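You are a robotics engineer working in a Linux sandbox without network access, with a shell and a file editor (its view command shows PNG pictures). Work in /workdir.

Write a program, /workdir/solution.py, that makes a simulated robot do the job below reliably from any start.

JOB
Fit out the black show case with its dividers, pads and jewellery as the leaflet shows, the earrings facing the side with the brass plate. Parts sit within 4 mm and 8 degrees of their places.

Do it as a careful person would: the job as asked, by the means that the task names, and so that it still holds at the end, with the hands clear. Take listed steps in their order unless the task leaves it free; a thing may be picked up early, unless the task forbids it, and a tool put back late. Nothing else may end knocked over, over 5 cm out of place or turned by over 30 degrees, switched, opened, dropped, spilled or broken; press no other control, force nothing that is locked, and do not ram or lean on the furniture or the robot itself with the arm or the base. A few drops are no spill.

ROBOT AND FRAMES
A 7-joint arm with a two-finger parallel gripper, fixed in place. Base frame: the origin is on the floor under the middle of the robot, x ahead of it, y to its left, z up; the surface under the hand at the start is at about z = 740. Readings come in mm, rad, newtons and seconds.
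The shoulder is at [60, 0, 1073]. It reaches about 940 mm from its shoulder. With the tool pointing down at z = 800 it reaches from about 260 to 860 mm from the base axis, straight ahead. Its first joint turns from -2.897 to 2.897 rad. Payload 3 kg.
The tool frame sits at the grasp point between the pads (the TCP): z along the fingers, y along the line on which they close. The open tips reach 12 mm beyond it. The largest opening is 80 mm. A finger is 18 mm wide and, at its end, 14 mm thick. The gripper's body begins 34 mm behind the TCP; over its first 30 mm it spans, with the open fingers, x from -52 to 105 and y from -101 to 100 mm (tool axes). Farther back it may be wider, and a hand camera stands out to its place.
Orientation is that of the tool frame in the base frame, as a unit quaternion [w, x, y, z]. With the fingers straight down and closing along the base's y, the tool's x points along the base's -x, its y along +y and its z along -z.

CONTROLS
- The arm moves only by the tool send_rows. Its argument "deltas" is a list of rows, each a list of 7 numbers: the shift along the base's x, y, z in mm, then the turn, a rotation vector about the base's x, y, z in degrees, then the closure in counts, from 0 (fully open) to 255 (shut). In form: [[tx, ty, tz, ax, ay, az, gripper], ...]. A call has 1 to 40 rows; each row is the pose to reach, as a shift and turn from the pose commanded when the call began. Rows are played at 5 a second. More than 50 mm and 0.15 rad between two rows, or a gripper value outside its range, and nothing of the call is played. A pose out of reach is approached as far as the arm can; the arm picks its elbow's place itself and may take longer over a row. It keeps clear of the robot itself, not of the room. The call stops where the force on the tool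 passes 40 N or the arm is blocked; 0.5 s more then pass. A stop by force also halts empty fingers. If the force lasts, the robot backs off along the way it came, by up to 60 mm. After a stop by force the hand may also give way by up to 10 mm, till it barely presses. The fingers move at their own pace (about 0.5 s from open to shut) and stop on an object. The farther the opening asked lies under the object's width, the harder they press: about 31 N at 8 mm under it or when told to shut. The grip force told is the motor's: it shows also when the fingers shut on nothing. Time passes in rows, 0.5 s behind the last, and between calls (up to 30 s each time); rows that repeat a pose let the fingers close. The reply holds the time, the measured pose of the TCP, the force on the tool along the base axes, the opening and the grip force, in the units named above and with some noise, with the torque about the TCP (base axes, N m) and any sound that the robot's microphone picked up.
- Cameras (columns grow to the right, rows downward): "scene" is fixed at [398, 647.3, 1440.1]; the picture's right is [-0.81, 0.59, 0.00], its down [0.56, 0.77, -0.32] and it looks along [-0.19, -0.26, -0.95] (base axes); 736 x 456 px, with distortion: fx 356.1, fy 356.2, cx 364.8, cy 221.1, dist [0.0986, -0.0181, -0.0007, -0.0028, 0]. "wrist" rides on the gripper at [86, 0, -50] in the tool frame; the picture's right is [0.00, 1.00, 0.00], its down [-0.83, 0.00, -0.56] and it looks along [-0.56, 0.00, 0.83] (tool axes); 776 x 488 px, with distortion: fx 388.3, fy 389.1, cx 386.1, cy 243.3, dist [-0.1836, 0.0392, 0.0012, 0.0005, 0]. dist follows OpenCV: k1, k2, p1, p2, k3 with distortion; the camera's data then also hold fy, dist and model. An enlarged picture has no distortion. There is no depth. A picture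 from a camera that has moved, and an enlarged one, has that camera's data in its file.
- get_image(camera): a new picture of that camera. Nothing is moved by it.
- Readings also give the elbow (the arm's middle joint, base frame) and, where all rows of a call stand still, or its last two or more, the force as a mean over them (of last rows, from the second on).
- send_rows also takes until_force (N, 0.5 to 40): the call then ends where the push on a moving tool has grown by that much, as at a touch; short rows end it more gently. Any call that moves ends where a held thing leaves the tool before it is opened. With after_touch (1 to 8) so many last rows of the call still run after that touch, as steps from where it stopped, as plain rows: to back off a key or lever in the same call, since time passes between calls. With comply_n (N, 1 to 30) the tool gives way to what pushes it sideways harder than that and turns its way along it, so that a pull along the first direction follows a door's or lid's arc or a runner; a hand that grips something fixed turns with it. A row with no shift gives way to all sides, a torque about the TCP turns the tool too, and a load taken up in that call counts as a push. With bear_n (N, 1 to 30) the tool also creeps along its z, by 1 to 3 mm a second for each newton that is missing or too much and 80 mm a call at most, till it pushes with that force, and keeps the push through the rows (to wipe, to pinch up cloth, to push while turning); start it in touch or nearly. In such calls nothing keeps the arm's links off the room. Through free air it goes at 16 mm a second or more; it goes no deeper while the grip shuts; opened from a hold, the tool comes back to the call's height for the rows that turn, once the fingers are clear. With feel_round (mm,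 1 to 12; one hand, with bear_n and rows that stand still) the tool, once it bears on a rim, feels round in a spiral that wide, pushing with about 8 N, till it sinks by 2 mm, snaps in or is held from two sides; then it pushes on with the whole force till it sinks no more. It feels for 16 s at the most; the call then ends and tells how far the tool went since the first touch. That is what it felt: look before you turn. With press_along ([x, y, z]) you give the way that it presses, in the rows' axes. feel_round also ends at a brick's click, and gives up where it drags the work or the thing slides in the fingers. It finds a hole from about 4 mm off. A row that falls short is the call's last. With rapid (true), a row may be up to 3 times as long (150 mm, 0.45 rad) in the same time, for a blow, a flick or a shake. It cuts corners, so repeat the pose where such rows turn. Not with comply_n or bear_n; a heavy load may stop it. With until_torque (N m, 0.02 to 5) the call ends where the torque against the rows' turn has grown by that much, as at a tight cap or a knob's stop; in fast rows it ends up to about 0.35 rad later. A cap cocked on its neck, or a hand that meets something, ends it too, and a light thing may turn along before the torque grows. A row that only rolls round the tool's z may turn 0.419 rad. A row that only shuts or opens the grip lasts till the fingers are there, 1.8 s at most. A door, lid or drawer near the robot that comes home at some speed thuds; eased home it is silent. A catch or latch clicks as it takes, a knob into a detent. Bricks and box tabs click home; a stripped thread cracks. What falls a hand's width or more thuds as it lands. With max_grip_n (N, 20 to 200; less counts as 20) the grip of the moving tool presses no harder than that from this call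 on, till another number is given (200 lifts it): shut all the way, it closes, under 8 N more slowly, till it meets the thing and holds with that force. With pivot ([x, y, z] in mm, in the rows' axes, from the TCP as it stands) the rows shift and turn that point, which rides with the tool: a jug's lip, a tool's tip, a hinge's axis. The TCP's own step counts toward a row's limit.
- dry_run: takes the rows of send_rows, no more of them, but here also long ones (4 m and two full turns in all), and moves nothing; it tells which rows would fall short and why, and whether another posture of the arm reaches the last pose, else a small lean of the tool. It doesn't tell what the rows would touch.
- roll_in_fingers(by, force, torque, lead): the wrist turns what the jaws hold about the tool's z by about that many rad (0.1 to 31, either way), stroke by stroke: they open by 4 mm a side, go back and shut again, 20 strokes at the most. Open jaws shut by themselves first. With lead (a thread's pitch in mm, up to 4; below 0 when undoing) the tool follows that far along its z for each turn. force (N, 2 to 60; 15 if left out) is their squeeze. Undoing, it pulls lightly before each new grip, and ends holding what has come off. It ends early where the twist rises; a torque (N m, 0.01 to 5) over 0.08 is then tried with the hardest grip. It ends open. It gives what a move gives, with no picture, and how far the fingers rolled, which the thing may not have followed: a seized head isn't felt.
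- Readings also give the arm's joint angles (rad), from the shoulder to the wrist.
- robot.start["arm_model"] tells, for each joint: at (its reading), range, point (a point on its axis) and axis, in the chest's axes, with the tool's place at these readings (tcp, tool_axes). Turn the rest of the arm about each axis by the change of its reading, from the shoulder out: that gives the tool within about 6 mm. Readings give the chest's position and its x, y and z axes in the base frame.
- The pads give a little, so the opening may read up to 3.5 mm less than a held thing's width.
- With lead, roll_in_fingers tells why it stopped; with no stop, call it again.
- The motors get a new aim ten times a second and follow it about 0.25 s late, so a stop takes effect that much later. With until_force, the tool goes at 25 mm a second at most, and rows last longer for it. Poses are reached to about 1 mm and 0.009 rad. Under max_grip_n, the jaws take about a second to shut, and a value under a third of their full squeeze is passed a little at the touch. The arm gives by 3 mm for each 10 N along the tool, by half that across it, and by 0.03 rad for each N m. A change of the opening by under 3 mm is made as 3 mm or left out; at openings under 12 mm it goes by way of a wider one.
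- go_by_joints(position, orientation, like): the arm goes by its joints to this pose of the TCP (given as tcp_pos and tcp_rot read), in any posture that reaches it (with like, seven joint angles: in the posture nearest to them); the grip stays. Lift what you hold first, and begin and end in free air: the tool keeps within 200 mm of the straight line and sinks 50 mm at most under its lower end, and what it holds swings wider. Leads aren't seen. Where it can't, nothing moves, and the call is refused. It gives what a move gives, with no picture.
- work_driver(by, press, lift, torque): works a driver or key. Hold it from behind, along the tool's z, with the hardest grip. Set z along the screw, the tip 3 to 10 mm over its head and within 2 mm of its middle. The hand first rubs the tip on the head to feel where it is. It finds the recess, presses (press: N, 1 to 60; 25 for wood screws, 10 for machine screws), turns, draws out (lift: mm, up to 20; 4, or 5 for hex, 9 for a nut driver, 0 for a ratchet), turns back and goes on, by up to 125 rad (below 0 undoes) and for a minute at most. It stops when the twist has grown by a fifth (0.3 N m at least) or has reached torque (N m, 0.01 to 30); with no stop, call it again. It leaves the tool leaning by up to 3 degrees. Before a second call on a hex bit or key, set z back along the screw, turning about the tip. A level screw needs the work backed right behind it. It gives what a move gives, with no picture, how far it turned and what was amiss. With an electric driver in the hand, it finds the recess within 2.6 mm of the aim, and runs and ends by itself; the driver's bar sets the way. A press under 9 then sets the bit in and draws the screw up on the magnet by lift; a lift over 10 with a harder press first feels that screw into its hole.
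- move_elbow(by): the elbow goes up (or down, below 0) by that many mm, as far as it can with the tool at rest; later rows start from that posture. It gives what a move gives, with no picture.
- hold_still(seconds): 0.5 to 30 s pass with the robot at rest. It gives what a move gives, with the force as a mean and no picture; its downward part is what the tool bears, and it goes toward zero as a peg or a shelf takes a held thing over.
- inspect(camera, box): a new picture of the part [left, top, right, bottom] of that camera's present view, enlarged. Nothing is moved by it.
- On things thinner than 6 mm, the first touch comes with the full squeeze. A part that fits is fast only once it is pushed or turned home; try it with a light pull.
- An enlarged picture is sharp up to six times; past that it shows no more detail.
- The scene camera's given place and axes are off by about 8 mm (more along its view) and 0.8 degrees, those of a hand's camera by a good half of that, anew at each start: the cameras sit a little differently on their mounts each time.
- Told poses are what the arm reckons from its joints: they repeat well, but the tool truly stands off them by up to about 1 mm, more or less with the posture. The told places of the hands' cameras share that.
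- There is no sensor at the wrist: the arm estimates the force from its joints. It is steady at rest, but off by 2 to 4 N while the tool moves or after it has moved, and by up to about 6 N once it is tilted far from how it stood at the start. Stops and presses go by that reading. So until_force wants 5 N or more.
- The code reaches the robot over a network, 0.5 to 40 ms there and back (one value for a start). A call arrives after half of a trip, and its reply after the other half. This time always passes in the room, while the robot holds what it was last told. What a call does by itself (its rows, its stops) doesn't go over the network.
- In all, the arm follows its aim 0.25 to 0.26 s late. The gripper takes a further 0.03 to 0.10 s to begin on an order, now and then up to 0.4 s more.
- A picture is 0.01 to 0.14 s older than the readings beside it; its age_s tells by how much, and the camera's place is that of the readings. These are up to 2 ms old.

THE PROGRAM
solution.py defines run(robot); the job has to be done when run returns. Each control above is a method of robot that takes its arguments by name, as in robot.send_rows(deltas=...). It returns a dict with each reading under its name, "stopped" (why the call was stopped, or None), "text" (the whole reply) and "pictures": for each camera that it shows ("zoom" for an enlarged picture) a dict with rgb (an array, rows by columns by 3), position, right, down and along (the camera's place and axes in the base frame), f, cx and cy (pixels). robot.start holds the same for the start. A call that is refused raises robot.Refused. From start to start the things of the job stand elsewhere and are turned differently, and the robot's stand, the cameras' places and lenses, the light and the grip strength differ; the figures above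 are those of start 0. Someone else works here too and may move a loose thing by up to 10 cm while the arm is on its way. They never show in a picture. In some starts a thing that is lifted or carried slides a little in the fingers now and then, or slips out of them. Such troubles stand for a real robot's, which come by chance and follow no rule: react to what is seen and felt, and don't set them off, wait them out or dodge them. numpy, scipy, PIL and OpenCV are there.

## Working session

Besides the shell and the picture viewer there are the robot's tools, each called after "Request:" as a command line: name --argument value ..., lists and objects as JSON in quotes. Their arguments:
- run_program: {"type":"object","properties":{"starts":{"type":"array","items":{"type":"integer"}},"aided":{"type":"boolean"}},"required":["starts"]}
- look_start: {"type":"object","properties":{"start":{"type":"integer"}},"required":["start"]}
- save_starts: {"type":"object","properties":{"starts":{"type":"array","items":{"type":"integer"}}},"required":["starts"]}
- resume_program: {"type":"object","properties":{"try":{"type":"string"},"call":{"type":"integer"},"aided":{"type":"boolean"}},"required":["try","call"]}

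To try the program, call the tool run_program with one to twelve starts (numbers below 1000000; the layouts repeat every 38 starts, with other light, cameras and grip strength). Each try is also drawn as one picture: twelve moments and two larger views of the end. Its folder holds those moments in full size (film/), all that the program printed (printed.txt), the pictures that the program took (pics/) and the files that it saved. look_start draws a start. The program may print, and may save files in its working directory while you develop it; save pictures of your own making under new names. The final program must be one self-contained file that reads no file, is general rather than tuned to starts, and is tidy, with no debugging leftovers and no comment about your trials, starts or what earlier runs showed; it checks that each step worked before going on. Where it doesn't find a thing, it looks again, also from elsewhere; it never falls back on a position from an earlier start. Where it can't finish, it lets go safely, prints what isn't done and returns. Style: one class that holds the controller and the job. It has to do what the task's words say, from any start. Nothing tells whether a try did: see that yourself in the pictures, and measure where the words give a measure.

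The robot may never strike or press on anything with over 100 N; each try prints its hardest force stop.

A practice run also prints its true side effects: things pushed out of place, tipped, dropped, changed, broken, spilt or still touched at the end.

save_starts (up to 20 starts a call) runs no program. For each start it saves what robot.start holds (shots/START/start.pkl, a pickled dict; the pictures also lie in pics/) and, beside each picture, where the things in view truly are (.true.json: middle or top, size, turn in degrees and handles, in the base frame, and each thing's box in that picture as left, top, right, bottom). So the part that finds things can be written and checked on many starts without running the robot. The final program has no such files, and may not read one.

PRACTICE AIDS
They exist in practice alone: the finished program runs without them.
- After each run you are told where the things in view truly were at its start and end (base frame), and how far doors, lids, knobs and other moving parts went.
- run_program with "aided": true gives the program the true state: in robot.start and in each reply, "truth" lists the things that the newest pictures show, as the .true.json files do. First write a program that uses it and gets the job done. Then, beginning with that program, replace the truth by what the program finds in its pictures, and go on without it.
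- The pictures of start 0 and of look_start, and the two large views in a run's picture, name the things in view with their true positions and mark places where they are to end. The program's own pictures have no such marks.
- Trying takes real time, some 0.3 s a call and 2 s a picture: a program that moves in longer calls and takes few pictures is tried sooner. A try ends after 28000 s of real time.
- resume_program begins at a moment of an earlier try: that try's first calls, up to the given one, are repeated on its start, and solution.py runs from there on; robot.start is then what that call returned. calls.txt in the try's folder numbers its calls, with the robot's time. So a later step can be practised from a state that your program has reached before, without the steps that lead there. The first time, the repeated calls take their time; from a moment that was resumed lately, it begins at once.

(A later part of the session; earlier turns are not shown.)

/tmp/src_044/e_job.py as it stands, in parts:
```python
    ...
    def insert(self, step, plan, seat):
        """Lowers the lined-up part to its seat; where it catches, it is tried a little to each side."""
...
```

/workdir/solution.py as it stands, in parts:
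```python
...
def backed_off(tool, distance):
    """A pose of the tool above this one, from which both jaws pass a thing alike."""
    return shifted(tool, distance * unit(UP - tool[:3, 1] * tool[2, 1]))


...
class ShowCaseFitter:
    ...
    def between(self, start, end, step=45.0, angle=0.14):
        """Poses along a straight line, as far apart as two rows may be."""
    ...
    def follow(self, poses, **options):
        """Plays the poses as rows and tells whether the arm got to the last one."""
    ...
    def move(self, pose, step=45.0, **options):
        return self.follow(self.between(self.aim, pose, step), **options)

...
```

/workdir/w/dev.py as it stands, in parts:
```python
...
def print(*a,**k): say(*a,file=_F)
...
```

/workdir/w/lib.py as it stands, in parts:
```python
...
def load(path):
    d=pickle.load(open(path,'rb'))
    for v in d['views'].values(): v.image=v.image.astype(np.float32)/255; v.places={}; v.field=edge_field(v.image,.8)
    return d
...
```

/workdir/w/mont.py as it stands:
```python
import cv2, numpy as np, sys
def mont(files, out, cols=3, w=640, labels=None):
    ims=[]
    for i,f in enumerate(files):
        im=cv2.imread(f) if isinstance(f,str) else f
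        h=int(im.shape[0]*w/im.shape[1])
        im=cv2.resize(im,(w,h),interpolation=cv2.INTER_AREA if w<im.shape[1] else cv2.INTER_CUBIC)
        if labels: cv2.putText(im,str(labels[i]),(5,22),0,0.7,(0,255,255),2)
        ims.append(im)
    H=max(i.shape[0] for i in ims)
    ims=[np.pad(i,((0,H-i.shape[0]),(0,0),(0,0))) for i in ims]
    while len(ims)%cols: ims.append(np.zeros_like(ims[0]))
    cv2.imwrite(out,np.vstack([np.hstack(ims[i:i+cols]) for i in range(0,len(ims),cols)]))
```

```bash
cd /workdir; cat src/e_job.py | head -330
```

```text
    # ------------------------------------------------------------ choosing a grip

    def stance(self, item):
        """The pose in which the jaws take a thing: they set a card or divider upright if it leans a little."""
        return levelled(item.pose) if item.form.thin and tilt_of(item.pose) < 10 * DEG else item.pose

    def strain(self, pose):
        """What it costs the arm to work at a pose."""
        if not all(self.in_reach(shifted(pose, height * UP)) for height in (0, 70)):
            return np.inf
        (lean, yaw), stretch = self.lean_and_yaw(pose), self.arm_shape(pose)[0]
        return ((np.linalg.norm(lean) / (16 * DEG)) ** 2 + max(0.0, stretch - 685, 245 - stretch) ** 2 / 300
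                + 0.1 * abs(yaw - heading(pose[:3, 3] - self.shoulder) - 0.5) ** 2)

    def squeeze(self, pose, opening, without):
        """What it costs that the hand comes near other things on its way down to a pose."""
        way = [backed_off(pose, height) for height in (0, 4, 22, 45)]
        fingers = finger_points(opening)
        floor, beside = self.room(way[:1], fingers, without), self.room(way[1:], fingers, without)
        body = self.room(way, HAND_BODY, without) if floor > 0.6 and beside > 1.5 else 0
        return max(0.0, 5.5 - beside) ** 2 / 3 + max(0.0, 16 - body) ** 2 / 25 if body > 6 else np.inf

    def tried(self, pose):
        """How often going to about this pose has come to nothing."""
        return sum(np.linalg.norm((pose - other)[:3, 3]) < 10 and abs(pose[:3, 1] @ other[:3, 1]) > 0.9
                   for other in self.blocked)

    def plan(self, item, goals, step=None, along=(), ways=None):
        """The best grip that serves both where a thing is and at one of the goals.

        With a step, the goals are its seat in the case. along names what moves with the thing.
        """
        known, refused, stance, queue = {}, set(), self.stance(item), []

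        def key(pose):
            return (np.round(pose, 3) + 0.0).tobytes()

        def rated(rate, pose, *more):
            entry = rate.__name__, key(pose), more[:1]
            if entry not in known:
                known[entry] = rate(pose, *more)
            return known[entry]

        def widest(pose, span, plays, without):
            return min((rated(self.squeeze, pose, span + 2 * play, without) + rank / 2, span + 2 * play)
                       for rank, play in enumerate(plays))

        for grip, goal in product(ways or GRIPS[item.form.kind], goals):
            drop = max(step.drop, grip.drop) if step else 0.0
            take, put = stance @ grip.approach, shifted(goal, drop * UP) @ grip.pose
            cost = (grip.cost + rated(self.strain, take) + rated(self.strain, put) + 10 * self.tried(take)
                    + 0.1 * (2 - take[:3, 0] @ put[:3, 0]))
            if cost < np.inf:
                queue.append((cost, len(queue), SimpleNamespace(grip=grip, goal=goal, drop=drop, take=take, put=put,
                                                                opening=None, path=None)))
        heapify(queue)
        while queue and len(refused) < 20:
            cost, number, plan = heappop(queue)
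            if key(plan.take) in refused or key(plan.put) in refused:
                continue
            if plan.opening is None:
                extra, plan.opening = widest(plan.take, plan.grip.span, (6, 3.5), [item])
                if extra < np.inf:
                    more, plan.release = widest(plan.put, plan.grip.span, (6, 2.5), [item, *along])
                    plan.cost = cost + extra + more
                    if plan.cost < np.inf:
                        heappush(queue, (plan.cost, number, plan))
                continue
            high_take, high_put = shifted(plan.take, 70 * UP), shifted(plan.put, 70 * UP)
            if self.reaches(high_take, plan.take, high_take, high_put, plan.put):
                return plan
            refused.add(key(plan.put if self.reaches(high_take, plan.take) else plan.take))
        return None

    # ------------------------------------------------------------ taking and putting

    def take(self, item, plan, views):
        """Grips a thing that the views have just shown."""
        if plan.path:
            return self.scoop(item, plan)
        self.open_to(plan.opening)
        if not self.travel(backed_off(plan.take, 42)):
            return False
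        near = self.look()
        if not (self.is_there(item, near) and self.refit(item, [*views, near], 1.5)):
            return False
        goal = self.stance(item) @ plan.grip.approach
        if not any(self.move(goal, pace, until_force=7) or np.linalg.norm((self.tool - goal)[:3, 3]) < 3
                   for pace in (5, 2)):
            self.blocked.append(goal)
            self.let_go(plan.opening)
            self.take_stock()
            return False
        self.open_to(plan.grip.width - 9 if plan.grip.width > 21 else 0)
        return self.got_hold(item, plan)

    def got_hold(self, item, plan):
        """Notes the thing as held if the shut jaws have it, and backs off if not."""
        if not self.grips(plan):
            self.let_go(plan.opening)
            return False
        self.held, item.astray = item, False
        self.hold = self.gripped = inverse(plan.grip.pose)
        return True

    def grips(self, plan):
        """Whether the jaws stand as far apart as the thing is wide."""
        return max(plan.grip.width - 5, 0.4) < self.opening < plan.grip.width + 3.5

    def is_there(self, item, view):
        spread = (1.5, 1.5, 1.5, 0.02, 0.02, 0.02)
        return fit_pose([view], item.form, item.pose, spread, (6, 4, 2), self.blockers(item))[1] > 0.4

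    def let_go(self, opening):
        """Opens a little and backs off upwards."""
        if self.held:
            self.held.pose, self.held = self.tool @ self.hold, None
        self.open_to(opening)
        self.move(backed_off(self.aim, 45), 10)

    def divider_slide(self, view):
        """How far the held divider has slid along its length, going by where its colour ends."""
        pose, shifts = view.tool @ self.gripped, np.arange(-15, 15, 0.25)
        side = np.sign(carry(inverse(pose), view.camera[:3, 3])[0])
        colours = colours_at([view], carry(pose, np.outer(side * (self.held.form.half[0] + shifts), (1, 0, 0))))
        end = np.cumsum(np.r_[0, tint(colours * 2, "pale wood") - tint(colours, "black") - 0.1]).argmax()
        return side * shifts[end] if 8 < end < len(colours) - 8 and abs(shifts[end]) > 1.5 else 0.0

    def refit_held(self, view):
        """Measures how the thing sits in the fingers and tells whether it is still there."""
        form = self.held.form
        if form.height == DIVIDER_HEIGHT:
            self.gripped = self.gripped @ flat(self.divider_slide(view), 0, 0)
        spin = 0.05 if form.turns == 4 else 0.01
        spreads = [(1.5, 0.6, 1.2, 0.012, 0.03, spin), (7, 1, 7, 0.02, 0.25, 4 * spin)]
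        if form is CARD:
            # Seen edge-on, a card shows only where it hangs to the side.
            spreads = [(0.01, 0.6, 0.01, 0.02, 1e-4, spin)]
        fits = [best_fit([view], form, [view.tool @ self.gripped], spread, (8, 4, 2), (), view.tool, draws)
                for spread, draws in zip(spreads, (1000, 6000))]
        (pose, support), slid = fits[0], fits[-1]
        self.dev("held", support, slid[1], inverse(view.tool) @ pose @ inverse(self.gripped), inverse(view.tool) @ slid[0] @ inverse(self.gripped))
        if slid[1] > max(support + 0.05, 0.45):
            pose, support = slid
            self.gripped = inverse(view.tool) @ pose
        if support > 0.4:
            self.hold = inverse(view.tool) @ pose
        return support > 0.4

    def refit_base(self, view, step):
        """Measures what a part goes into or onto, and returns the pose of the part's seat."""
        case, height = self.refit_case(view), step.seat[2, 3] - CASE_FLOOR
        if not height:
            return None if case is None else case @ step.seat
        pad = next(part for part in self.parts if part.seat is not None and part.form.half[0] == PAD_HALF
                   and np.hypot(*(part.seat - step.seat)[:2, 3]) < 10)
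        pose, support = fit_pose([view], pad.form, pad.pose, (0.7, 0.7, 0.5, 0.003, 0.003, 0.01), (4, 3, 2),
                                 self.blockers(pad) + self.held_solids(view))
        self.dev("pad", support, (inverse(pad.pose) @ pose)[:3, 3])
        if support < 0.45 and case is None:
            return None
        return alike(pad.form, pose if support > 0.45 else pad.pose, self.case.pose) @ flat(0, 0, height)

    def line_up(self, step, spin):
        """Brings the held part to just above the mouth of its seat, measuring both together."""
        item, height, lags = self.held, step.mouth + step.sag + 4, [np.zeros(6)]
        corners = np.array([(x, y, 0) for x, y in product(*zip(-item.form.half, item.form.half))])
        if not self.travel(shifted(self.case.pose @ step.seat @ spin, (height + 32) * UP) @ inverse(self.hold)):
            return None
        for attempt in range(9):
            view = self.look()
            if not self.refit_held(view):
                return None
            seat = self.refit_base(view, step)
            if seat is None:
                self.seek_case()
                return None
            now = view.tool @ self.hold
            wanted = shifted(levelled(seat @ spin), height * UP)
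            if not item.form.turns:
                wanted = alike(item.form, wanted, now)
            miss = carry(wanted, corners) - carry(now, corners)
            self.dev("miss", (miss @ wanted[:3, :3])[[0, 3]])
            if np.abs(miss[:, :2]).max() < step.play + 0.04 * attempt and np.abs(miss[:, 2]).max() < 1.5:
                break
            # The joints stick: come in the same way each time, and allow for how far the arm lags.
            lag = inverse(view.tool) @ self.aim
            lags += [np.r_[lag[:3, 3], turn_vector(lag)]] * bool(attempt)
            aim = wanted @ inverse(self.hold) @ twist(np.mean(lags, 0))
            aside = pose_of(aim[:3, 3] + turn(UP * heading(aim[:3, 3])) @ (1.5, 2.5, 5), turn(UP * 0.03) @ aim[:3, :3])
            if not self.follow([*self.between(self.aim, aside, 10), aside,
                                *[shifted(aim, above * UP) for above in (3, 1.5, 0)]]):
                return None
        return seat

    def insert(self, step, plan, seat):
        """Lowers the lined-up part to its seat; where it catches, it is tried a little to each side."""
        def height():
            return (self.tool @ self.hold)[2, 3] - seat[2, 3]

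        start, top, end = self.aim, height(), plan.drop or -2.0
        nudges = (0.8, 0), (-0.8, 0), (0, 0.8), (0, -0.8), (0.8, 0.8), (-0.8, -0.8), (0.8, -0.8), (-0.8, 0.8)
        for tries, nudge in enumerate((None, None, *nudges)):
            levels, line = [height()], shifted(start, seat[:3, :2] @ (nudge or (0, 0)))
            if nudge:
                self.follow([shifted(self.aim, 3 * UP), *[shifted(line, (levels[0] + 3 - top) * UP)] * 2])
                levels = [levels[0] + 2, levels[0] + 1]
            while levels[-1] > end:
                free = end + step.sag + 5 < levels[-1] < step.mouth - 3 and step.form is not SHORT
                levels.append(max(levels[-1] - (3 if free else 1.2), end))
            self.follow([shifted(line, (level - top) * UP) for level in levels], until_force=6)
            self.dev("insert", nudge, height())
            if not self.grips(plan):
                return False
            if height() < plan.drop + step.sag + 3 + min(tries, 3):
                return True
        self.move(start, 3)
        return False

    def put_in(self, step, plan):
        """Carries the held part to its seat and leaves it there."""
        spin = inverse(self.case.pose @ step.seat) @ plan.goal
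        self.rise(14, 3)
        for _ in range(4):
            seat = self.line_up(step, spin) if self.grips(plan) else None
            if seat is not None and self.insert(step, plan, seat):
                self.let_go(plan.release)
                return True
        self.put_down(plan, plan.take)
        return False

    def put_down(self, plan, pose):
        """Sets the held thing down with the tool at a pose; one that has slipped out is lost."""
        item = self.held
        if (self.grips(plan) and self.travel(shifted(pose, 25 * UP))
                and self.move(shifted(pose, 3 * UP), 3, until_force=6)):
            self.move(shifted(pose, -UP), 0.7, until_force=5)
        held = self.grips(plan)
        self.let_go(min(plan.opening, plan.release))
        if not held:
            item.astray = True
            self.lose(item)
        return held

    def check_seat(self, item, step):
        """Looks at a part that has been put in, from more sides while in doubt, and notes its seat."""
        form, views = item.form, []
        seat = alike(form, step.seat, inverse(self.case.pose) @ item.pose)
        tips, slides = np.minimum(2 / form.half[::-1], 0.05), (0, -8, 8, -16, 16) if form is CARD else (0,)
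        for side in np.array([0, 30, -30]) * DEG:
            item.pose, item.seat = self.case.pose @ seat, seat
            view, item.seat = self.close_view(item, side), None
            if view is None or self.refit_case(view) is None and not self.seek_case():
                continue
            views, goal = [view, *views], self.case.pose @ seat
            (item.pose, support), off = (
                best_fit(views, form, starts, (doubt, doubt, doubt, *tips, 0.02), (6, 4, 2), self.blockers(item))
                for doubt, starts in ((0.8, [goal]), (3, [goal @ flat(x, 0, 0) for x in slides])))
            if off[1] > support + 0.05:
                item.pose, support = off
            if form is CARD:
                self.right_way_round(item, views)
            shift = np.linalg.norm(carry(item.pose, form.middle) - carry(goal, form.middle))
            angle = np.linalg.norm(turn_vector(inverse(goal) @ alike(form, item.pose, goal)))
            self.dev("seat", carry(inverse(goal), carry(item.pose, form.middle)) - form.middle, angle / DEG, support)
            if support > 0.5 and shift < 3.4 and angle < 7 * DEG:
                item.pose, item.seat, item.astray = goal, seat, False
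                return True
        item.astray = True
        return False

    # ------------------------------------------------------------ getting at awkward things

    def slide_card_holder(self, shifts):
        """Slides the card holder, with its cards, to the first that can be done of these shifts from its home."""
        holder = self.card_holder
        for _ in range(3):
            views = self.examine(holder)
            if views is None:
                return False
            home = holder.pose if self.holder_home is None else alike(CARD_HOLDER, self.holder_home, holder.pose)
            cards = [part for part in self.parts if part.form is CARD and part.seat is None and part.pose is not None]
            goals = [shifted(home, shift) for shift in shifts]
            plans = (self.plan(holder, [goal], along=cards) for goal in goals if self.is_clear(holder, goal, cards))
            plan = next(filter(None, plans), None)
            if plan is None:
                return False
            if self.take(holder, plan, views):
                self.holder_home, start = home, self.tool
                self.move(plan.put, 8, until_force=12)
                for card in cards:
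                    card.pose = self.tool @ inverse(start) @ card.pose
                self.let_go(plan.opening)
                if np.linalg.norm((holder.pose - plan.goal)[:2, 3]) < 8:
                    return self.examine(holder) is not None
        return False

    def is_clear(self, item, pose, along=(), margin=8):
        """Whether a thing has room to stand at a pose."""
        points = carry(pose, skin((*-item.form.half, 4), (*item.form.half, item.form.height), 8))
        return gap(points, self.solids([item, self.board, *along])) > margin

    def free_places(self, item, margin=8):
        """Poses on the near part of the board at which a thing has room to stand."""
        places = [self.board.pose @ flat(x, y, BOARD_HEIGHT) for x, y in product((-260, -150, 150, 260), (-90, 0))]
        return [place @ flat(0, 0, 0, yaw * DEG) for place in places if self.is_clear(item, place, margin=margin)
                for yaw in range(0, 360, 90)]

    def bring_nearer(self, item, views):
        """Moves a part to an easier place, and tells whether there was a way."""
        plan = self.plan(item, self.free_places(item))
        if plan is not None:
            self.relocate(item, plan, views)
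        return plan is not None

    def relocate(self, item, plan, views):
        """Carries a thing to a place outside the case."""
        astray = item.astray
        if not self.take(item, plan, views):
            return False
        self.rise(14, 3)
        item.astray = astray
        return self.put_down(plan, plan.put)

    def front_edge(self, along):
        """A place at the foot of the board's front edge; its y points to the board."""
        return self.board.pose @ flat(along, -BOARD.half[1], 0)

    def pusher(self, item, place):
```

```bash
cd /workdir; sed -n '330,640p' src/e_job.py
```

```text
    def pusher(self, item, place):
        """The tool's pose on the table from which the sides of its fingers can push up to the board's edge."""
        def cost(pose):
            return (self.strain(pose) + self.squeeze(pose, 50, [item])
                    + self.squeeze(shifted(pose, 16 * place[:3, 1]), 50, [item, self.board]))

        best = min((place @ pose_of((0, -31, 13.5), tool_axes(yaw)) for yaw in (np.pi / 2, -np.pi / 2)), key=cost)
        return best if cost(best) < np.inf else None

    def push_upright(self, item, place):
        """Pushes the foot of a divider that leans on the board's edge up to that edge."""
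        start = self.pusher(item, place)
        self.open_to(50)
        if start is None or not self.travel(shifted(start, 25 * UP)):
            return False
        self.move(start, 3, until_force=6)
        self.move(shifted(self.aim, 20 * place[:3, 1]), 1.2, until_force=5)
        self.move(shifted(self.aim, -6 * place[:3, 1]), 2)
        self.rise(45)
        item.pose = place @ flat(0, -2, 0)
        return True

    def stand_up(self, item, views):
        """Takes a fallen divider one step towards standing, and tells whether there was a way.

        It is laid over the board's front edge, where it tips onto its foot, and then pushed upright.
        """
        lie = inverse(self.front_edge(0)) @ item.pose
        if -22 < lie[1, 3] < 0 and lie[2, 3] < 5 and lie[1:3, 2].min() > 0.3 and abs(lie[0, 0]) > 0.97:
            return self.push_upright(item, self.front_edge(lie[0, 3]))
        if item.pose[2, 1] > 0:
            item.pose = item.pose @ flat(0, 0, 0, np.pi)
        for place in (self.front_edge(along * side) for along in (*range(80, 351, 30), 40, 0) for side in (1, -1)):
            goal = place @ flat(0, -4.5, BOARD_HEIGHT + 0.5) @ laid_flat(item.form)[1]
            if self.is_clear(item, goal, margin=4) and self.pusher(item, place) is not None:
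                plan = self.plan(item, [goal], ways=GRIPS["fallen divider"])
                if plan is not None:
                    if self.relocate(item, plan, views):
                        item.pose = place @ pose_of((0, -14, 1.6), turn([-55 * DEG, 0, 0]))
                    return True
        return False

    def touch_down(self, pose, most=4.0):
        """Feels for what is under the fingertips; returns how much higher than the pose they just clear it."""
        if self.travel(shifted(pose, 35 * UP)) and self.move(shifted(pose, (most + 4) * UP), 3, until_force=7):
            if self.move(shifted(pose, -most * UP), 0.7, until_force=5):
                return 0.0
            self.note(self.robot.hold_still(seconds=0.5))
            height = self.tool[2, 3] - pose[2, 3] + 0.5
            self.dev("touch", height)
            if height < most:
                return height
        self.rise(45)
        return None

    def drag(self, item, shift, yaw=0.0):
        """Draws a fallen thing over its floor with shut fingers, and tells whether there was room.

        They press on one that lies level, which lags a little behind them, and push one that leans.
        """
        middle, fingers = carry(item.pose, item.form.middle), finger_points(0)
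        start, way = middle + 4 * unit(shift), flat(*middle + 20 * unit(shift), heading(shift))
        if leans(item.pose):
            points = carry(item.pose, item.form.edges[:, :3])
            start = middle + (((points - middle) @ unit(shift)).min() - 19) * unit(shift)
            start[2] = floor_under(start + circle(9, 0, UP, UP)[:, :3], self.solids([item]))
            if not self.table_z < start[2] < points[:, 2].max():
                return False
        course = [flat(*start + k * shift, heading(item.pose[:3, 0]) + k * yaw) for k in np.linspace(0, 1.15, 25)]
        for grip in () if self.tried(way) else GRIPS["drag"]:
            path = [pose @ grip.pose for pose in course]
            if (self.room(path[:1], fingers, [item]) > 1 and all(map(self.in_reach, path[::6]))
                    and self.room(path[::6], HAND_BODY, [item]) > 5 and self.room(path[::3], fingers, [item]) > 1):
                self.blocked.append(way)
                self.open_to(0)
                height = self.touch_down(path[0], 8)
                if height is not None:
                    self.follow([shifted(pose, (height - 0.5) * UP) for pose in path[:1] * 4 + path], bear_n=5,
                                press_along=[0, 0, -1], until_force=14)
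                    self.dev("drag", shift @ self.board.pose[:3, :3], yaw, height, (self.tool - path[-1])[:3, 3])
                    self.aim, item.pose = self.tool, shifted(item.pose, shift)
                    self.rise(45)
                self.lose(item)
                return True
        return False

    def drag_towards(self, item, targets, heads=None):
        """Drags a thing on the board into the open and nearer to a target, and tells whether there was a way.

        Where there is room, it is also turned so that its top heads a given way.
        """
        middle = carry(item.pose, item.form.middle)
        points, solids = carry(item.pose, item.form.edges[::3, :3]) - middle, self.solids([item, self.board])
        yaws, options = [0.0], []
        if heads is not None and not leans(item.pose):
            yaws.append(np.clip(wrapped(heads - heading(item.pose[:3, 2])), -1.2, 1.2))
        shifts = [turn(UP * way * DEG) @ (length, 0, 0) for way, length in product(ALL_ROUND, (35, 70))]
        shifts += [(target - middle) * (1, 1, 0) for target in targets if np.hypot(*(target - middle)[:2]) < 80]
        for shift, yaw in product(shifts, yaws):
            sweep = [carry(flat(*middle + k * shift, k * yaw), points) for k in np.linspace(0, 1, 8)]
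            room = gap(sweep[-1] * (1, 1, 0) + (self.table_z + BOARD_HEIGHT + 4) * UP, solids)
            left = min(np.hypot(*(target - middle - shift)[:2]) for target in targets)
            if (gap(np.vstack(sweep), solids) > min(gap(sweep[0], solids), 1) - 1.5
                    and self.beyond_board(middle + shift) < -12):
                options.append((left + 4 * max(0.0, 25 - room) - 30 * abs(yaw), len(options), shift, yaw))
        return any(self.drag(item, shift, yaw) for _, _, shift, yaw in sorted(options)[:48])

    def scoop_path(self, item, stages):
        """The tool's poses through the stages of a scoop, with the jaw as flat as there is room for."""
        fingers, tilts = finger_points(79), []
        for slope, pose in stages:
            most = np.interp(slope, (0.5, SCOOPED), (50 * DEG, np.pi / 2 - SCOOPED))
            tilts.append(next((tilt for tilt in np.arange(most, 16 * DEG, -1.5 * DEG)
                               if self.in_reach(pose(tilt)) and self.room([pose(tilt)], fingers, [item]) > -0.8
                               and self.room([pose(tilt)], HAND_BODY, [item]) > 3.5), None))
            if tilts[-1] is None:
                return None
        places = np.arange(len(tilts))
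        path = [pose(np.min(tilts + 4 * DEG * np.abs(places - k))) for k, (_, pose) in enumerate(stages)]
        return path if self.reaches(shifted(path[0], 35 * UP), *path[::3]) else None

    def plan_scoop(self, item, pose, goals, step=None, ways=GRIPS["card"]):
        """A plan to scoop up a card that lies at a pose, if one of its edges stands free."""
        former, plan = item.pose, None
        for grip in ways[::len(LEANS)] if item.form is CARD else ():
            tool = pose @ grip.pose
            if plan is None and abs(tool[2, 0]) < 0.3 and -0.85 < tool[2, 2] < 0.05:
                stages, item.pose = scooping(pose, grip, self.solids([item]))
                path = self.scoop_path(item, stages)
                plan = path and self.plan(item, goals, step, ways=[grip])
        item.pose = former
        if plan is not None:
            plan.path = path
        return plan

    def scoop(self, item, plan):
        """Tips a lying card up with one jaw and then shuts the other onto it."""
        self.open_to(79)
        self.blocked.append(plan.take)
        height = self.touch_down(plan.path[0])
        if height is None:
            return False
        self.follow([shifted(pose, height * UP) for pose in plan.path[:1] + plan.path])
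        down = -np.sign(self.aim[2, 1]) * self.aim[:3, 1]
        for opening in range(70, 0, -9):
            self.open_to(opening if opening > 12 else 0, 4.5 * down)
        return self.got_hold(item, plan)

    def topple(self, item, views):
        """Lays down a card or divider that can only be had the wrong way up, and tells whether there was a way."""
        ways, floors = GRIPS["turned card"], [on_edge(quarters) for quarters in (1, 2, 3)]
        if item.form is not CARD:
            ways, floors = GRIPS["upended divider"], [upended(item.form)]
        goals = [place @ pose_of(axes=turn([16 * DEG, 0, 0])) @ inverse(floor)
                 for place, floor in product(self.free_places(item, 55 if item.form is CARD else 25), floors)]
        plan = self.plan(item, goals, ways=ways) or self.plan_scoop(item, item.pose, goals, ways=ways)
        if plan is not None and self.relocate(item, plan, views):
            self.lose(item)
        return plan is not None

    def lean_on_holder(self, item, views, step):
        """Carries a card that lies face up by its earrings to a corner of the divider holder and leans it there."""
        if not self.examine(self.divider_holder):
            return False
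        holder, slope = self.divider_holder.pose, np.arcsin(DIVIDER_HOLDER.height / 40)
        leaning = pose_of((0, -40 * np.cos(slope), 1), turn([slope - np.pi / 2, 0, 0]))
        corners = [holder @ flat(0, 0, 0, k * np.pi / 2) @ flat(end * (half[0] - 1), -half[1], 0) @ leaning
                   for k, half in enumerate([DIVIDER_HOLDER.half, DIVIDER_HOLDER.half[::-1]] * 2) for end in (1, -1)]
        goals = [pose for pose in corners
                 if self.beyond_board(pose[:3, 3]) < -5 and self.plan_scoop(item, pose, self.goals(step), step)]
        plan = self.plan(item, goals, ways=GRIPS["earrings"])
        if plan is not None:
            self.relocate(item, plan, views)
        return plan is not None

    def steepen(self, item):
        """Pushes the foot of a card that leans on the case's rim nearer, so that its top stands free."""
        points = carry(inverse(self.case.pose) @ item.pose, CARD.edges[:, :3])
        foot = gap(points[points[:, 2] < points[:, 2].min() + 4], CASE.solids)
        uphill = -unit(item.pose[:3, 1] * np.sign(item.pose[2, 1]) * (1, 1, 0))
        return (points[:, 2].min() < 4 and points[:, 2].max() > CASE_HEIGHT + 1.5 and 28 < foot < 62
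                and self.drag(item, uphill * (foot - 16) / 1.15))

    def drag_card(self, item, step):
        """Drags a card into the open, and one on its face on until its top stands out over the board's edge."""
        points = carry(inverse(self.case.pose) @ item.pose, CARD.edges[:, :3])
        sunk = (np.abs(points) < (*CASE_INNER, CASE_HEIGHT - 3)).all(1).any()
        if sunk or abs(item.pose[2, 1]) < 0.5 or self.beyond_board(carry(item.pose, CARD.middle)) > 0:
            return False
        inset = 16 if item.pose[2, 1] > 0 else 90
        places = [self.front_edge(along) @ flat(0, inset, BOARD_HEIGHT + 3) for along in (330, 380, 280, -330)]
        lying = flat(0, 0, 0, np.pi) @ laid_flat(CARD)[1] @ flat(0, 0, 0, np.pi)
        ledges = [place for place in places if self.plan_scoop(item, place @ lying, self.goals(step), step)]
        return self.drag_towards(item, [place[:3, 3] for place in ledges or places],
                                 heading(-self.board.pose[:3, 1]) if ledges else None)

    def drag_divider(self, item):
        """Drags a divider into the open. On the narrow strip of table by the board, only one end is swung out."""
        lie = inverse(self.board.pose) @ item.pose
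        _, y, z = carry(lie, item.form.middle)
        if z > 5:
            return self.drag_towards(item, carry(self.board.pose, [(-200, -110, 0), (200, -110, 0)]))
        way = BOARD.half[1] + 23 - abs(y)
        return 0 < way < 16 and self.drag(item, way * np.sign(y) * self.board.pose[:3, 1],
                                          np.copysign(11 / item.form.half[0], lie[0, 0] * lie[1, 0]))

    def make_accessible(self, item, views, step):
        """Does something about a part that no grip serves, and tells whether there was a way.

        A fallen card is brought to where it can be scooped up: gripped edge to edge, it would buckle.
        """
        fallen = item.form.thin and tilt_of(item.pose) > 20 * DEG
        if not fallen and item.form is CARD:
            return self.slide_card_holder([-way * self.board.pose[:3, 1] for way in (140, 100, 60)])
        if not fallen:
            return self.bring_nearer(item, views)
        if item.form is not CARD:
            return self.stand_up(item, views) or self.topple(item, views) or self.drag_divider(item)
        if item.pose[2, 1] < -0.7 and self.lean_on_holder(item, views, step):
            return True
        if self.at_case(item):
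            return self.topple(item, views) or self.drag_card(item, step) or self.steepen(item)
        return self.drag_card(item, step) or self.topple(item, views)

    # ------------------------------------------------------------ the job

    def choose(self, step):
        """The nearest of the loose parts that suit a step."""
        parts = [part for part in self.parts if suits(part, step) and part.seat is None]
        return min(parts, key=lambda part: np.inf if part.pose is None
                   else np.hypot(*(part.pose[:3, 3] - self.shoulder)[:2]))

    def goals(self, step):
        count = step.form.turns or len(ALL_ROUND)
        return [self.case.pose @ step.seat @ flat(0, 0, 0, 2 * np.pi * k / count) for k in range(count)]

    def fit_part(self, step):
        """Gets a part into its seat, starting over whenever something goes wrong on the way."""
        item, stuck = self.choose(step), 0
        for attempt in range(24):
            views = self.examine(item) if stuck < 3 else None
            if views is None:
                break
            if np.linalg.norm((self.case.pose @ step.seat - item.pose)[:3, 3]) < 10 and self.check_seat(item, step):
                return True
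            goals = self.goals(step)
            plan = self.plan(item, goals, step) or self.plan_scoop(item, item.pose, goals, step)
            if plan is None or item.form is CARD and plan.cost > 6 and not (attempt or item.astray):
                stuck += not self.make_accessible(item, views, step)
            elif self.take(item, plan, views) and self.put_in(step, plan) and self.check_seat(item, step):
                return True
        return False

    def prepare(self):
        """Finds the case, its front and the things round it."""
        for _ in range(3):
            views = self.measure_case()
            if views:
                guess, self.leaflet.pose = self.leaflet.pose, None
                self.spot(views[1])
                self.leaflet.pose = guess if self.leaflet.pose is None else self.leaflet.pose
                if self.board.pose is not None and self.find_plate(views[0] + views[1]):
                    return True
        return False

    def seated(self, step):
        """The part that sits where a step wants it, if any."""
        return next((part for part in self.parts if part.form is step.form and part.seat is not None
                     and np.allclose(part.seat[:3, 3], step.seat[:3, 3])), None)

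    def fit_out(self, first=0):
        """Does the steps in their order until one fails, and then looks again at the jewellery on top."""
        done = all(map(self.fit_part, STEPS[first:]))
        for step in STEPS[-6:] if done else ():
            if not self.check_seat(self.seated(step), step):
                self.fit_part(step)
        if self.holder_home is not None and not self.slide_card_holder([np.zeros(3)]):
            print("Not done: the card holder is not back in its place.")

    def do_job(self):
        try:
            if self.prepare():
                self.fit_out()
            else:
                print("The show case, its brass plate or the board under it was not found.")
        except self.robot.Refused as refusal:
            print("The robot refused a call:", refusal)
        if self.held:
            self.rise(self.table_z - self.aim[2, 3], 3, until_force=6)
            self.let_go(min(self.opening + 10, 80))
        self.retreat()
        for step in STEPS:
            if self.seated(step) is None:
                print(f"Not done: the {thing(step.form, step.colour).name} at {step.seat[:2, 3]} mm in the case.")


def run(robot):
    ShowCaseFitter(robot).do_job()
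```

```bash
cd /workdir; grep -n "BOARD_HEIGHT\s*=\|TABLE_Z\s*=\|def ring\|def grips_\|GRIPS" -A3 src/a_geometry.py | head -120; ls runs/044_start1016/pics | sed -n '150,170p'; cat runs/044_start1016/printed.txt | tail -5
```

```text
268:TABLE_Z, BOARD_HEIGHT = 740.0, 9.0
269-
270-CASE = case_shape()
271-LONG = divider_shape("long", 121.35, (-PITCH / 2, PITCH / 2))
--
413:GRIPS = {
414-    "long": grips((0, 180), 4, 10, (52,), 3) + grips((0, 180), 4, 12, (25, 52, 80, 102), 3, cost=6),
415-    "short": grips((0, 180), 4, 10, (15,), 3) + grips((0, 180), 4, 12, (-15, 15, 40, 62), 3, cost=6),
416-    "cream": grips((0, 180), 19.9, 7.5, skews=(0, 20, -20)) + grips((90, 270), 54, 11, drop=14),
355_wrist.png
360_wrist.json
360_wrist.png
366_wrist.json
366_wrist.png
370_wrist.json
370_wrist.png
377_wrist.json
377_wrist.png
381_wrist.json
381_wrist.png
386_wrist.json
386_wrist.png
393_wrist.json
393_wrist.png
396_wrist.json
396_wrist.png
403_wrist.json
403_wrist.png
407_wrist.json
407_wrist.png
seated 16 real 1018
```

```bash
cd /workdir; sed -n '385,440p' src/a_geometry.py; python - <<'E'
from PIL import Image
a=Image.open('runs/044_start1016/pics/348_wrist.png'); b=Image.open('runs/044_start1016/pics/355_wrist.png')
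m=Image.new('RGB',(1552,488)); m.paste(a,(0,0)); m.paste(b,(776,0)); m.save('w/m.png')
E
```

```text
SCOOPED = 66 * DEG
LEANS = np.array([0, 8, -8, 16, -16, 24, -24, 32, -32, 40, -40]) * DEG


def finger_points(opening):
    return np.vstack([skin(low, high, 3.5 if high[2] > 0 else 6) for low, high in finger_boxes(opening)])


def grips(yaws, width, tips, offsets=(0,), stiffness=1.0, drop=0.0, slack=0.0, skews=(0,), cost=0.0, frame=np.eye(4)):
    """Ways to hold a shape: poses of the tool in its axes, with the fingertips down to a height.

    With a skew the jaws come down askew and turn the thing as they shut. For a shape that
    doesn't stand on its foot, frame is the level floor under it.
    """
    found = []
    for yaw, offset, lean, skew in product(yaws, offsets, LEANS, np.array(skews) * DEG):
        axes = tool_axes(yaw * DEG, lean)
        touch = carry(flat(0, 0, 0, yaw * DEG), (-offset, 0, tips + 4 * np.cos(lean) + 9 * abs(np.sin(lean))))
        pose = pose_of(touch - 8 * axes[:, 2], axes)
        found.append(SimpleNamespace(pose=frame @ pose, approach=frame @ flat(0, 0, 0, skew) @ pose, width=width,
                                     span=(width + 18 * abs(np.sin(skew))) / np.cos(skew) + slack, drop=drop,
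                                     cost=cost + stiffness * (lean / (16 * DEG)) ** 2 + drop / 3 + 30 * abs(skew)))
    return found


# Dividers are held off their middle, so that the camera sees their near end. Round the ends of
# a cream pad's bars the fingers don't fit into its cell, so it is let go a little above its seat.
ALL_ROUND = range(0, 360, 15)
GRIPS = {
    "long": grips((0, 180), 4, 10, (52,), 3) + grips((0, 180), 4, 12, (25, 52, 80, 102), 3, cost=6),
    "short": grips((0, 180), 4, 10, (15,), 3) + grips((0, 180), 4, 12, (-15, 15, 40, 62), 3, cost=6),
    "cream": grips((0, 180), 19.9, 7.5, skews=(0, 20, -20)) + grips((90, 270), 54, 11, drop=14),
    "blue": grips(ALL_ROUND, 15.2, 13),
    "red": grips(ALL_ROUND, 47.8, 20),
    "bangle": grips(ALL_ROUND, 57, 4, stiffness=3) + grips(ALL_ROUND, 57, 7, stiffness=3, cost=8),
    "ring": grips(ALL_ROUND, 22.2, 1.8, stiffness=3) + grips(ALL_ROUND, 22.2, 4, stiffness=3, cost=8),
    "card": grips((0, 180), 2, 55, slack=8) + grips((0, 180), 2, 55, (-17, 17), slack=8, cost=6),
    "turned card": [grip for quarters, tips in ((1, 41), (2, 55), (3, 41))
                    for grip in grips((0, 180), 2, tips, (0, -17, 17), slack=8, frame=on_edge(quarters))],
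    "card holder": grips((0, 180), 36, 3, range(-105, 106, 15)),
    "fallen divider": [grip for tips, offset in product((1, 2.2), range(-90, 91, 15))
                       for grip in grips((0, 180), DIVIDER_HEIGHT, tips, (offset,), 3,
                                         cost=4 * tips + abs(offset) / 30, frame=inverse(laid_flat(LONG)[1]))],
    "upended divider": grips((0, 180), 4, 12, range(-60, 61, 20), frame=upended(LONG)),
    "drag": sorted(grips(range(0, 360, 30), 0, 3), key=lambda grip: grip.cost)[:60],
    "earrings": grips((0, 180), 32, 1.8, stiffness=3, frame=inverse(laid_flat(CARD)[1]) @ flat(0, 3.5, 0)),
}


def footing(edge, way, solids):
    """How far the foot of a card that is tipped up can slide one way, and the height of the floor there."""
    floors = [max(TABLE_Z, floor_under(edge + slid * way, solids)) for slid in range(28)]
    slid = next((k for k in range(1, 28) if floors[k] > floors[k - 1] + 1.5), 28) - 1
    return slid, floors[slid]

Traceback (most recent call last):
  File "<stdin>", line 2, in <module>
FileNotFoundError: [Errno 2] No such file or directory: 'runs/044_start1016/pics/348_wrist.png'
```

View /workdir/w/m.png

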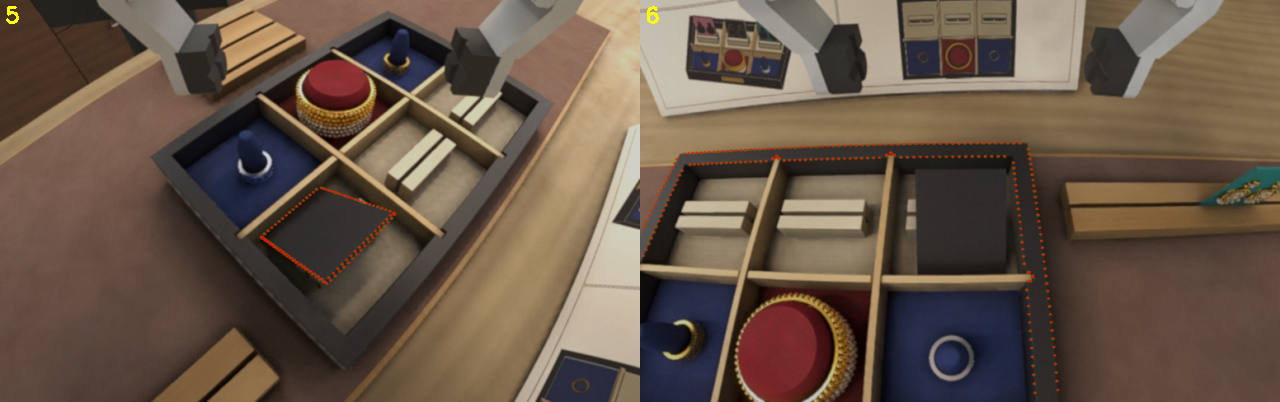

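```bash
cd /workdir; ls runs/044_start1016/pics | grep -E '^3[3-5].*png'; python - <<'E'
from PIL import Image
import glob
fs=sorted(glob.glob('runs/044_start1016/pics/3[45]*_wrist.png'))
print(fs)
m=Image.new('RGB',(1552,976))
for i,f in enumerate(fs[:4]): m.paste(Image.open(f),(776*(i%2),488*(i//2)))
m.save('w/m.png')
E
grep -h "call .* stopped" runs/04[34]_start*/dev.txt | cut -c1-110 | sed 's/call [0-9]* //; s/row [0-9]*//' | sort | uniq -c | sort -rn | head -20
```

```text
334_wrist.png
340_wrist.png
343_wrist.png
351_wrist.png
355_wrist.png
['runs/044_start1016/pics/340_wrist.png', 'runs/044_start1016/pics/343_wrist.png', 'runs/044_start1016/pics/351_wrist.png', 'runs/044_start1016/pics/355_wrist.png']
      5    ! stopped in : the held thing left the tool; the commanded pose is now the measured one F [-0
      2    ! stopped in : the force on the tool passed its limit at 40 N (the readings are from after th
      1    ! stopped in : touch F [2.9, -5.5, 1.9] open 46.8 at [518.3, 433.3, 788.5] 
      1    ! stopped in : touch F [2.6, -3.8, 1.6] open 14.8 at [346.9, 389.6, 800.0] 
      1    ! stopped in : touch F [2.5, 0.9, -2.2] open 20.8 at [493.1, 106.4, 763.8] 
      1    ! stopped in : touch F [2.4, 0.0, 2.5] open 3.3 at [526.3, 349.2, 783.8] 
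      1    ! stopped in : touch F [2.2, -2.1, 0.7] open 14.9 at [458.2, 489.4, 778.1] 
      1    ! stopped in : touch F [2.1, -2.2, 0.4] open 1.2 at [570.4, 490.7, 828.9] 
      1    ! stopped in : touch F [2.1, -2.0, -0.8] open 1.0 at [500.6, 471.4, 830.8] 
      1    ! stopped in : touch F [2.0, 0.6, 1.1] open 3.1 at [454.8, 403.3, 777.3] 
      1    ! stopped in : touch F [1.9, -2.4, 1.3] open 3.5 at [570.2, -14.3, 799.5] 
      1    ! stopped in : touch F [1.8, 1.0, -0.9] open 14.2 at [597.3, 288.2, 786.6] 
      1    ! stopped in : touch F [1.7, 1.1, 2.3] open 3.5 at [591.1, 502.7, 783.4] 
      1    ! stopped in : touch F [1.7, 0.0, 1.3] open 3.3 at [526.1, 348.6, 783.7] 
      1    ! stopped in : touch F [1.7, -2.0, 2.6] open 1.1 at [475.3, 437.3, 828.4] 
      1    ! stopped in : touch F [1.6, 2.8, 1.4] open 14.6 at [338.3, 443.6, 779.9] 
      1    ! stopped in : touch F [1.6, 0.2, 0.2] open 19.1 at [655.0, 341.6, 774.8] 
      1    ! stopped in : touch F [1.5, 1.3, 2.9] open 3.5 at [590.8, 502.3, 783.4] 
      1    ! stopped in : touch F [1.5, 0.8, 0.9] open 14.4 at [548.0, 246.9, 779.9] 
      1    ! stopped in : touch F [1.5, 0.5, 0.2] open 3.3 at [575.7, -65.0, 777.0] 
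```

View /workdir/w/m.png

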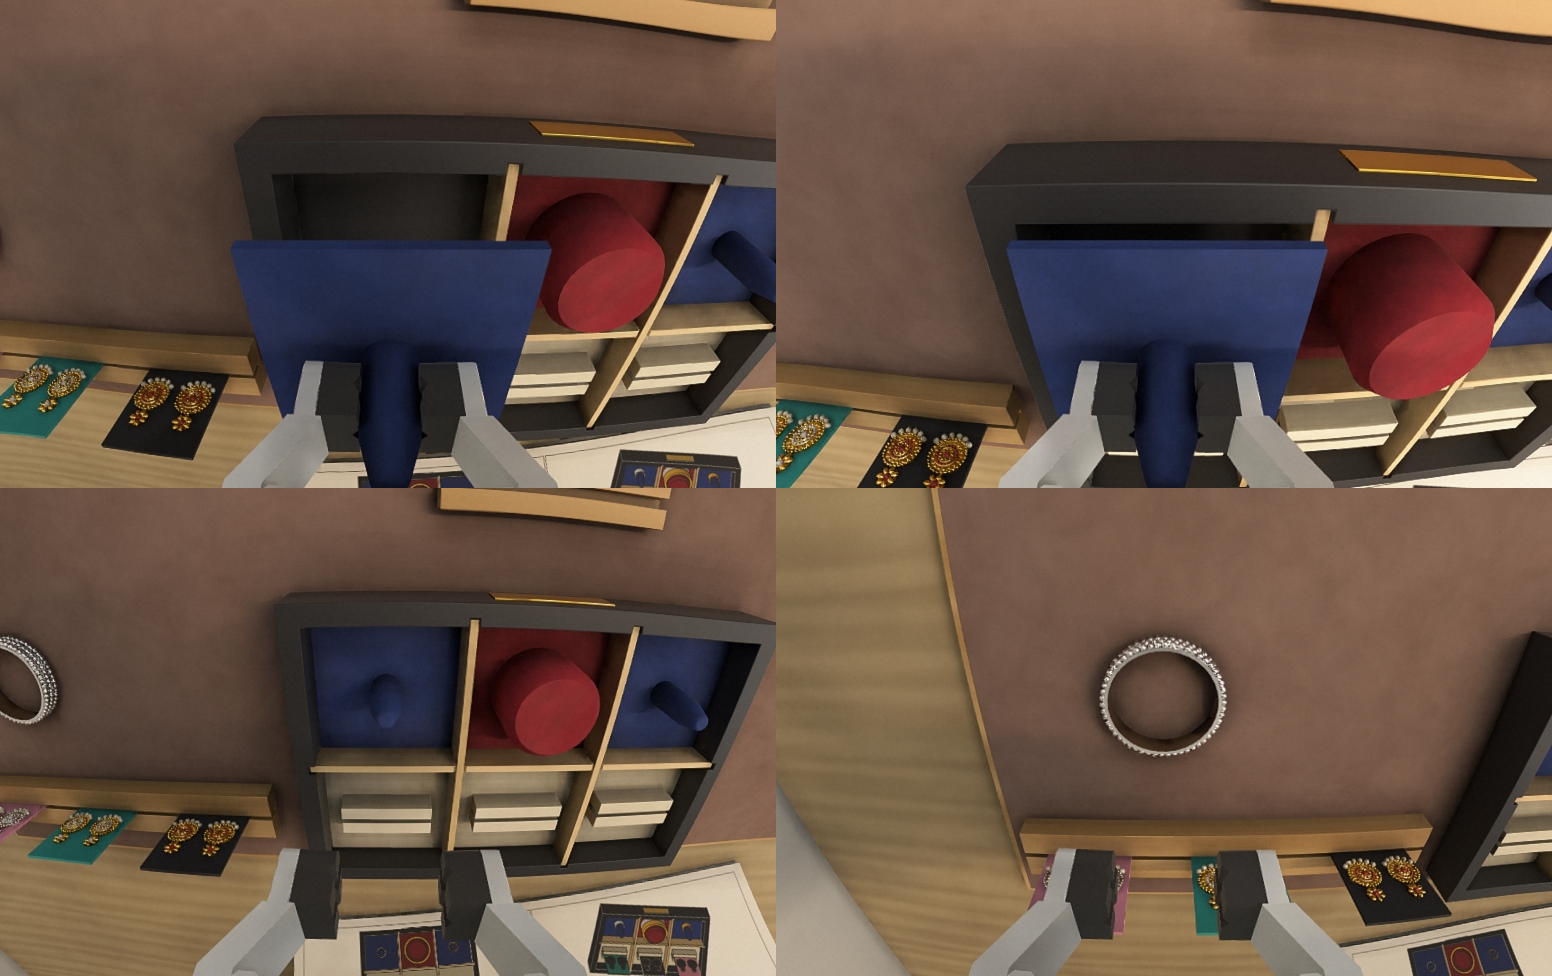

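```bash
cd /workdir; cat w/show.py | head -40; python - <<'E'
import pickle,sys
sys.path.insert(0,'w')
L=pickle.load(open('runs/044_start1016/log.pkl','rb'))
print(L.keys())
for i,v in enumerate(L['views']):
    if 335<v['call']<360: print(i,v['call'],list(v.keys()))
E
grep -n "take .* ring" runs/04[34]_start*/dev.txt | cut -c1-140 | head -8
```

```text
import sys; sys.path.insert(0,'/workdir/w')
from lib import *
L=Log(sys.argv[1]); ns=[int(x) for x in sys.argv[2].split(',')]; cols=int(sys.argv[3]) if len(sys.argv)>3 else 2; w=int(sys.argv[4]) if len(sys.argv)>4 else 776
mont([L.show(n,1) for n in ns],'/workdir/w/m.png',cols,w,ns)
dict_keys(['views', 'fits', 'steps', 'start'])
76 339 ['call', 'q', 'truth', 'state', 'jpg', 'tool', 'camera', 'focal', 'centre', 'dist', 'fingers']
77 343 ['call', 'q', 'truth', 'state', 'jpg', 'tool', 'camera', 'focal', 'centre', 'dist', 'fingers']
78 348 ['call', 'q', 'truth', 'state', 'jpg', 'tool', 'camera', 'focal', 'centre', 'dist', 'fingers']
79 354 ['call', 'q', 'truth', 'state', 'jpg', 'tool', 'camera', 'focal', 'centre', 'dist', 'fingers']
80 357 ['call', 'q', 'truth', 'state', 'jpg', 'tool', 'camera', 'focal', 'centre', 'dist', 'fingers']
runs/043_start1000/dev.txt:132:   take gold ring plan(c0.3 lean 0/0 yaw 87/72 open 34 drop2) -> True ring:0.90 open 21.6 v72
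runs/043_start1000/dev.txt:139:   take gold ring plan(c0.3 lean 0/0 yaw 77/72 open 34 drop2) -> True ring:0.92 ring:0.92 open 21.6 v78
runs/043_start1000/dev.txt:164:   take silver ring plan(c0.3 lean 0/0 yaw 42/42 open 34 drop2) -> True ring:0.87 open 21.6 v89
runs/043_start1001/dev.txt:145:   take gold ring plan(c0.3 lean 0/0 yaw 90/75 open 34 drop2) -> True ring:0.91 open 21.6 v77
runs/043_start1001/dev.txt:169:   take silver ring plan(c5.8 lean 18/16 yaw 45/45 open 34 drop2) -> True ring:0.36 ring:0.44 ring:0.82 ring:
runs/043_start1002/dev.txt:166:   take gold ring plan(c3.7 lean 0/0 yaw 46/46 open 34 drop2) -> True ring:0.88 ring:0.52 ring:0.56 open 21.9
runs/043_start1002/dev.txt:193:   take silver ring plan(c0.3 lean 0/0 yaw 31/46 open 34 drop2) -> True ring:0.89 open 21.6 v100
runs/043_start1003/dev.txt:132:   take gold ring plan(c0.3 lean 0/0 yaw 75/75 open 34 drop2) -> True ring:0.88 open 21.4 v68
```

```bash
cd /workdir; OMP_NUM_THREADS=1 python w/show.py 044_start1016 77,78,79 3 640; python - <<'E'
import pickle,sys
sys.path.insert(0,'w')
from lib import *
L=pickle.load(open('runs/044_start1016/log.pkl','rb'))
print(type(L['fits']), L['fits'][0] if not isinstance(L['fits'],dict) else list(L['fits'])[:3])
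st=L['views'][79]['state']; print(type(st), list(st.keys()) if isinstance(st,dict) else len(st))
E
```

```text
<class 'list'> ([0], 'case', array([[ -0.7 ,  -0.71,  -0.01, 506.26],
       [  0.71,  -0.7 ,  -0.01, 357.66],
       [  0.  ,  -0.01,   1.  , 749.47],
       [  0.  ,   0.  ,   0.  ,   1.  ]]), np.float64(0.9808410101179006))
<class 'dict'> ['gain', 'mount', 'told', 'aim', 'grip', 'table_z', 'middle', 'facing', 'poses', 'astray', 'held', 'hold', 'gripped', 'home']
```

View /workdir/w/m.png

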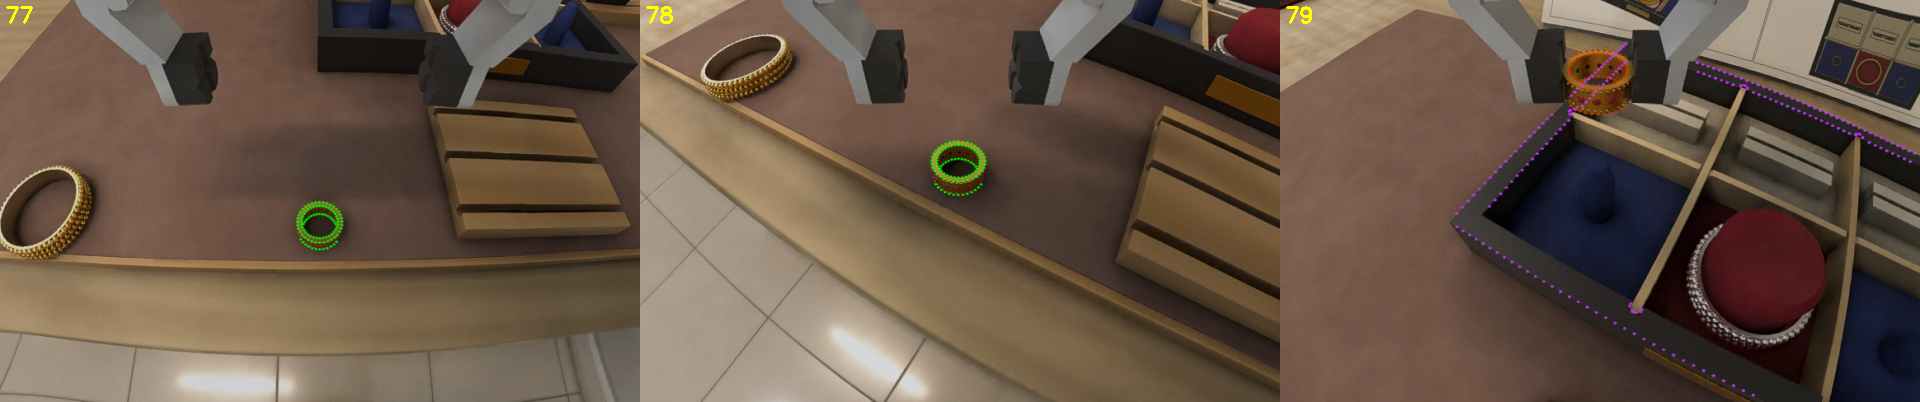

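```bash
cd /workdir; python - <<'E'
p='src/e_job.py'; s=open(p).read()
old='''        if not any(self.move(goal, pace, until_force=7) or np.linalg.norm((self.tool - goal)[:3, 3]) < 3
                   for pace in (5, 2)):
'''
new='''        eased = [backed_off(goal, height) for height in (4, 2.5, 1.5, 0.7, 0)]
        if not any(self.follow(self.between(self.aim, eased[0], pace) + eased[1:], until_force=7)
                   or np.linalg.norm((self.tool - goal)[:3, 3]) < 3 for pace in (5, 2)):
'''
assert s.count(old)==1; open(p,'w').write(s.replace(old,new))
E
python w/build.py --final; wc -l solution.py; awk 'length>120' solution.py; grep -n "dev\b\|open(\|pickle\|truth\|RESUME" solution.py; python -m pyflakes solution.py 2>&1 | head; cp solution.py /tmp/final_045.py; head -40 solution.py
```

```text
2014 solution.py
python3.13: No module named pyflakes
"""Fits out the black show case with dividers, pads and jewellery as its leaflet shows.

The parts are found with the hand camera, first by colour and outline and then by fitting the
edges of their shapes. A held part and its place are measured in one picture just before the
part goes in. Lengths are in mm and angles in rad; a pose is a 4 x 4 matrix.
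"""
from contextlib import suppress
from heapq import heapify, heappop, heappush
from itertools import product
from types import SimpleNamespace

import cv2
import numpy as np
from scipy.ndimage import gaussian_filter1d
from scipy.optimize import least_squares
from scipy.spatial.transform import Rotation

DEG = np.pi / 180
UP = np.array([0.0, 0.0, 1.0])
TOOL_DOWN = np.diag([-1.0, 1.0, -1.0])


# ---------------------------------------------------------------- poses

def turn(vector):
    return Rotation.from_rotvec(vector).as_matrix()


def turn_vector(matrix):
    return Rotation.from_matrix(matrix[:3, :3]).as_rotvec()


def pose_of(position=(0, 0, 0), axes=np.eye(3)):
    pose = np.eye(4)
    pose[:3, :3], pose[:3, 3] = axes, position
    return pose


def flat(x, y, z, yaw=0.0):
    return pose_of((x, y, z), turn(UP * yaw))
```

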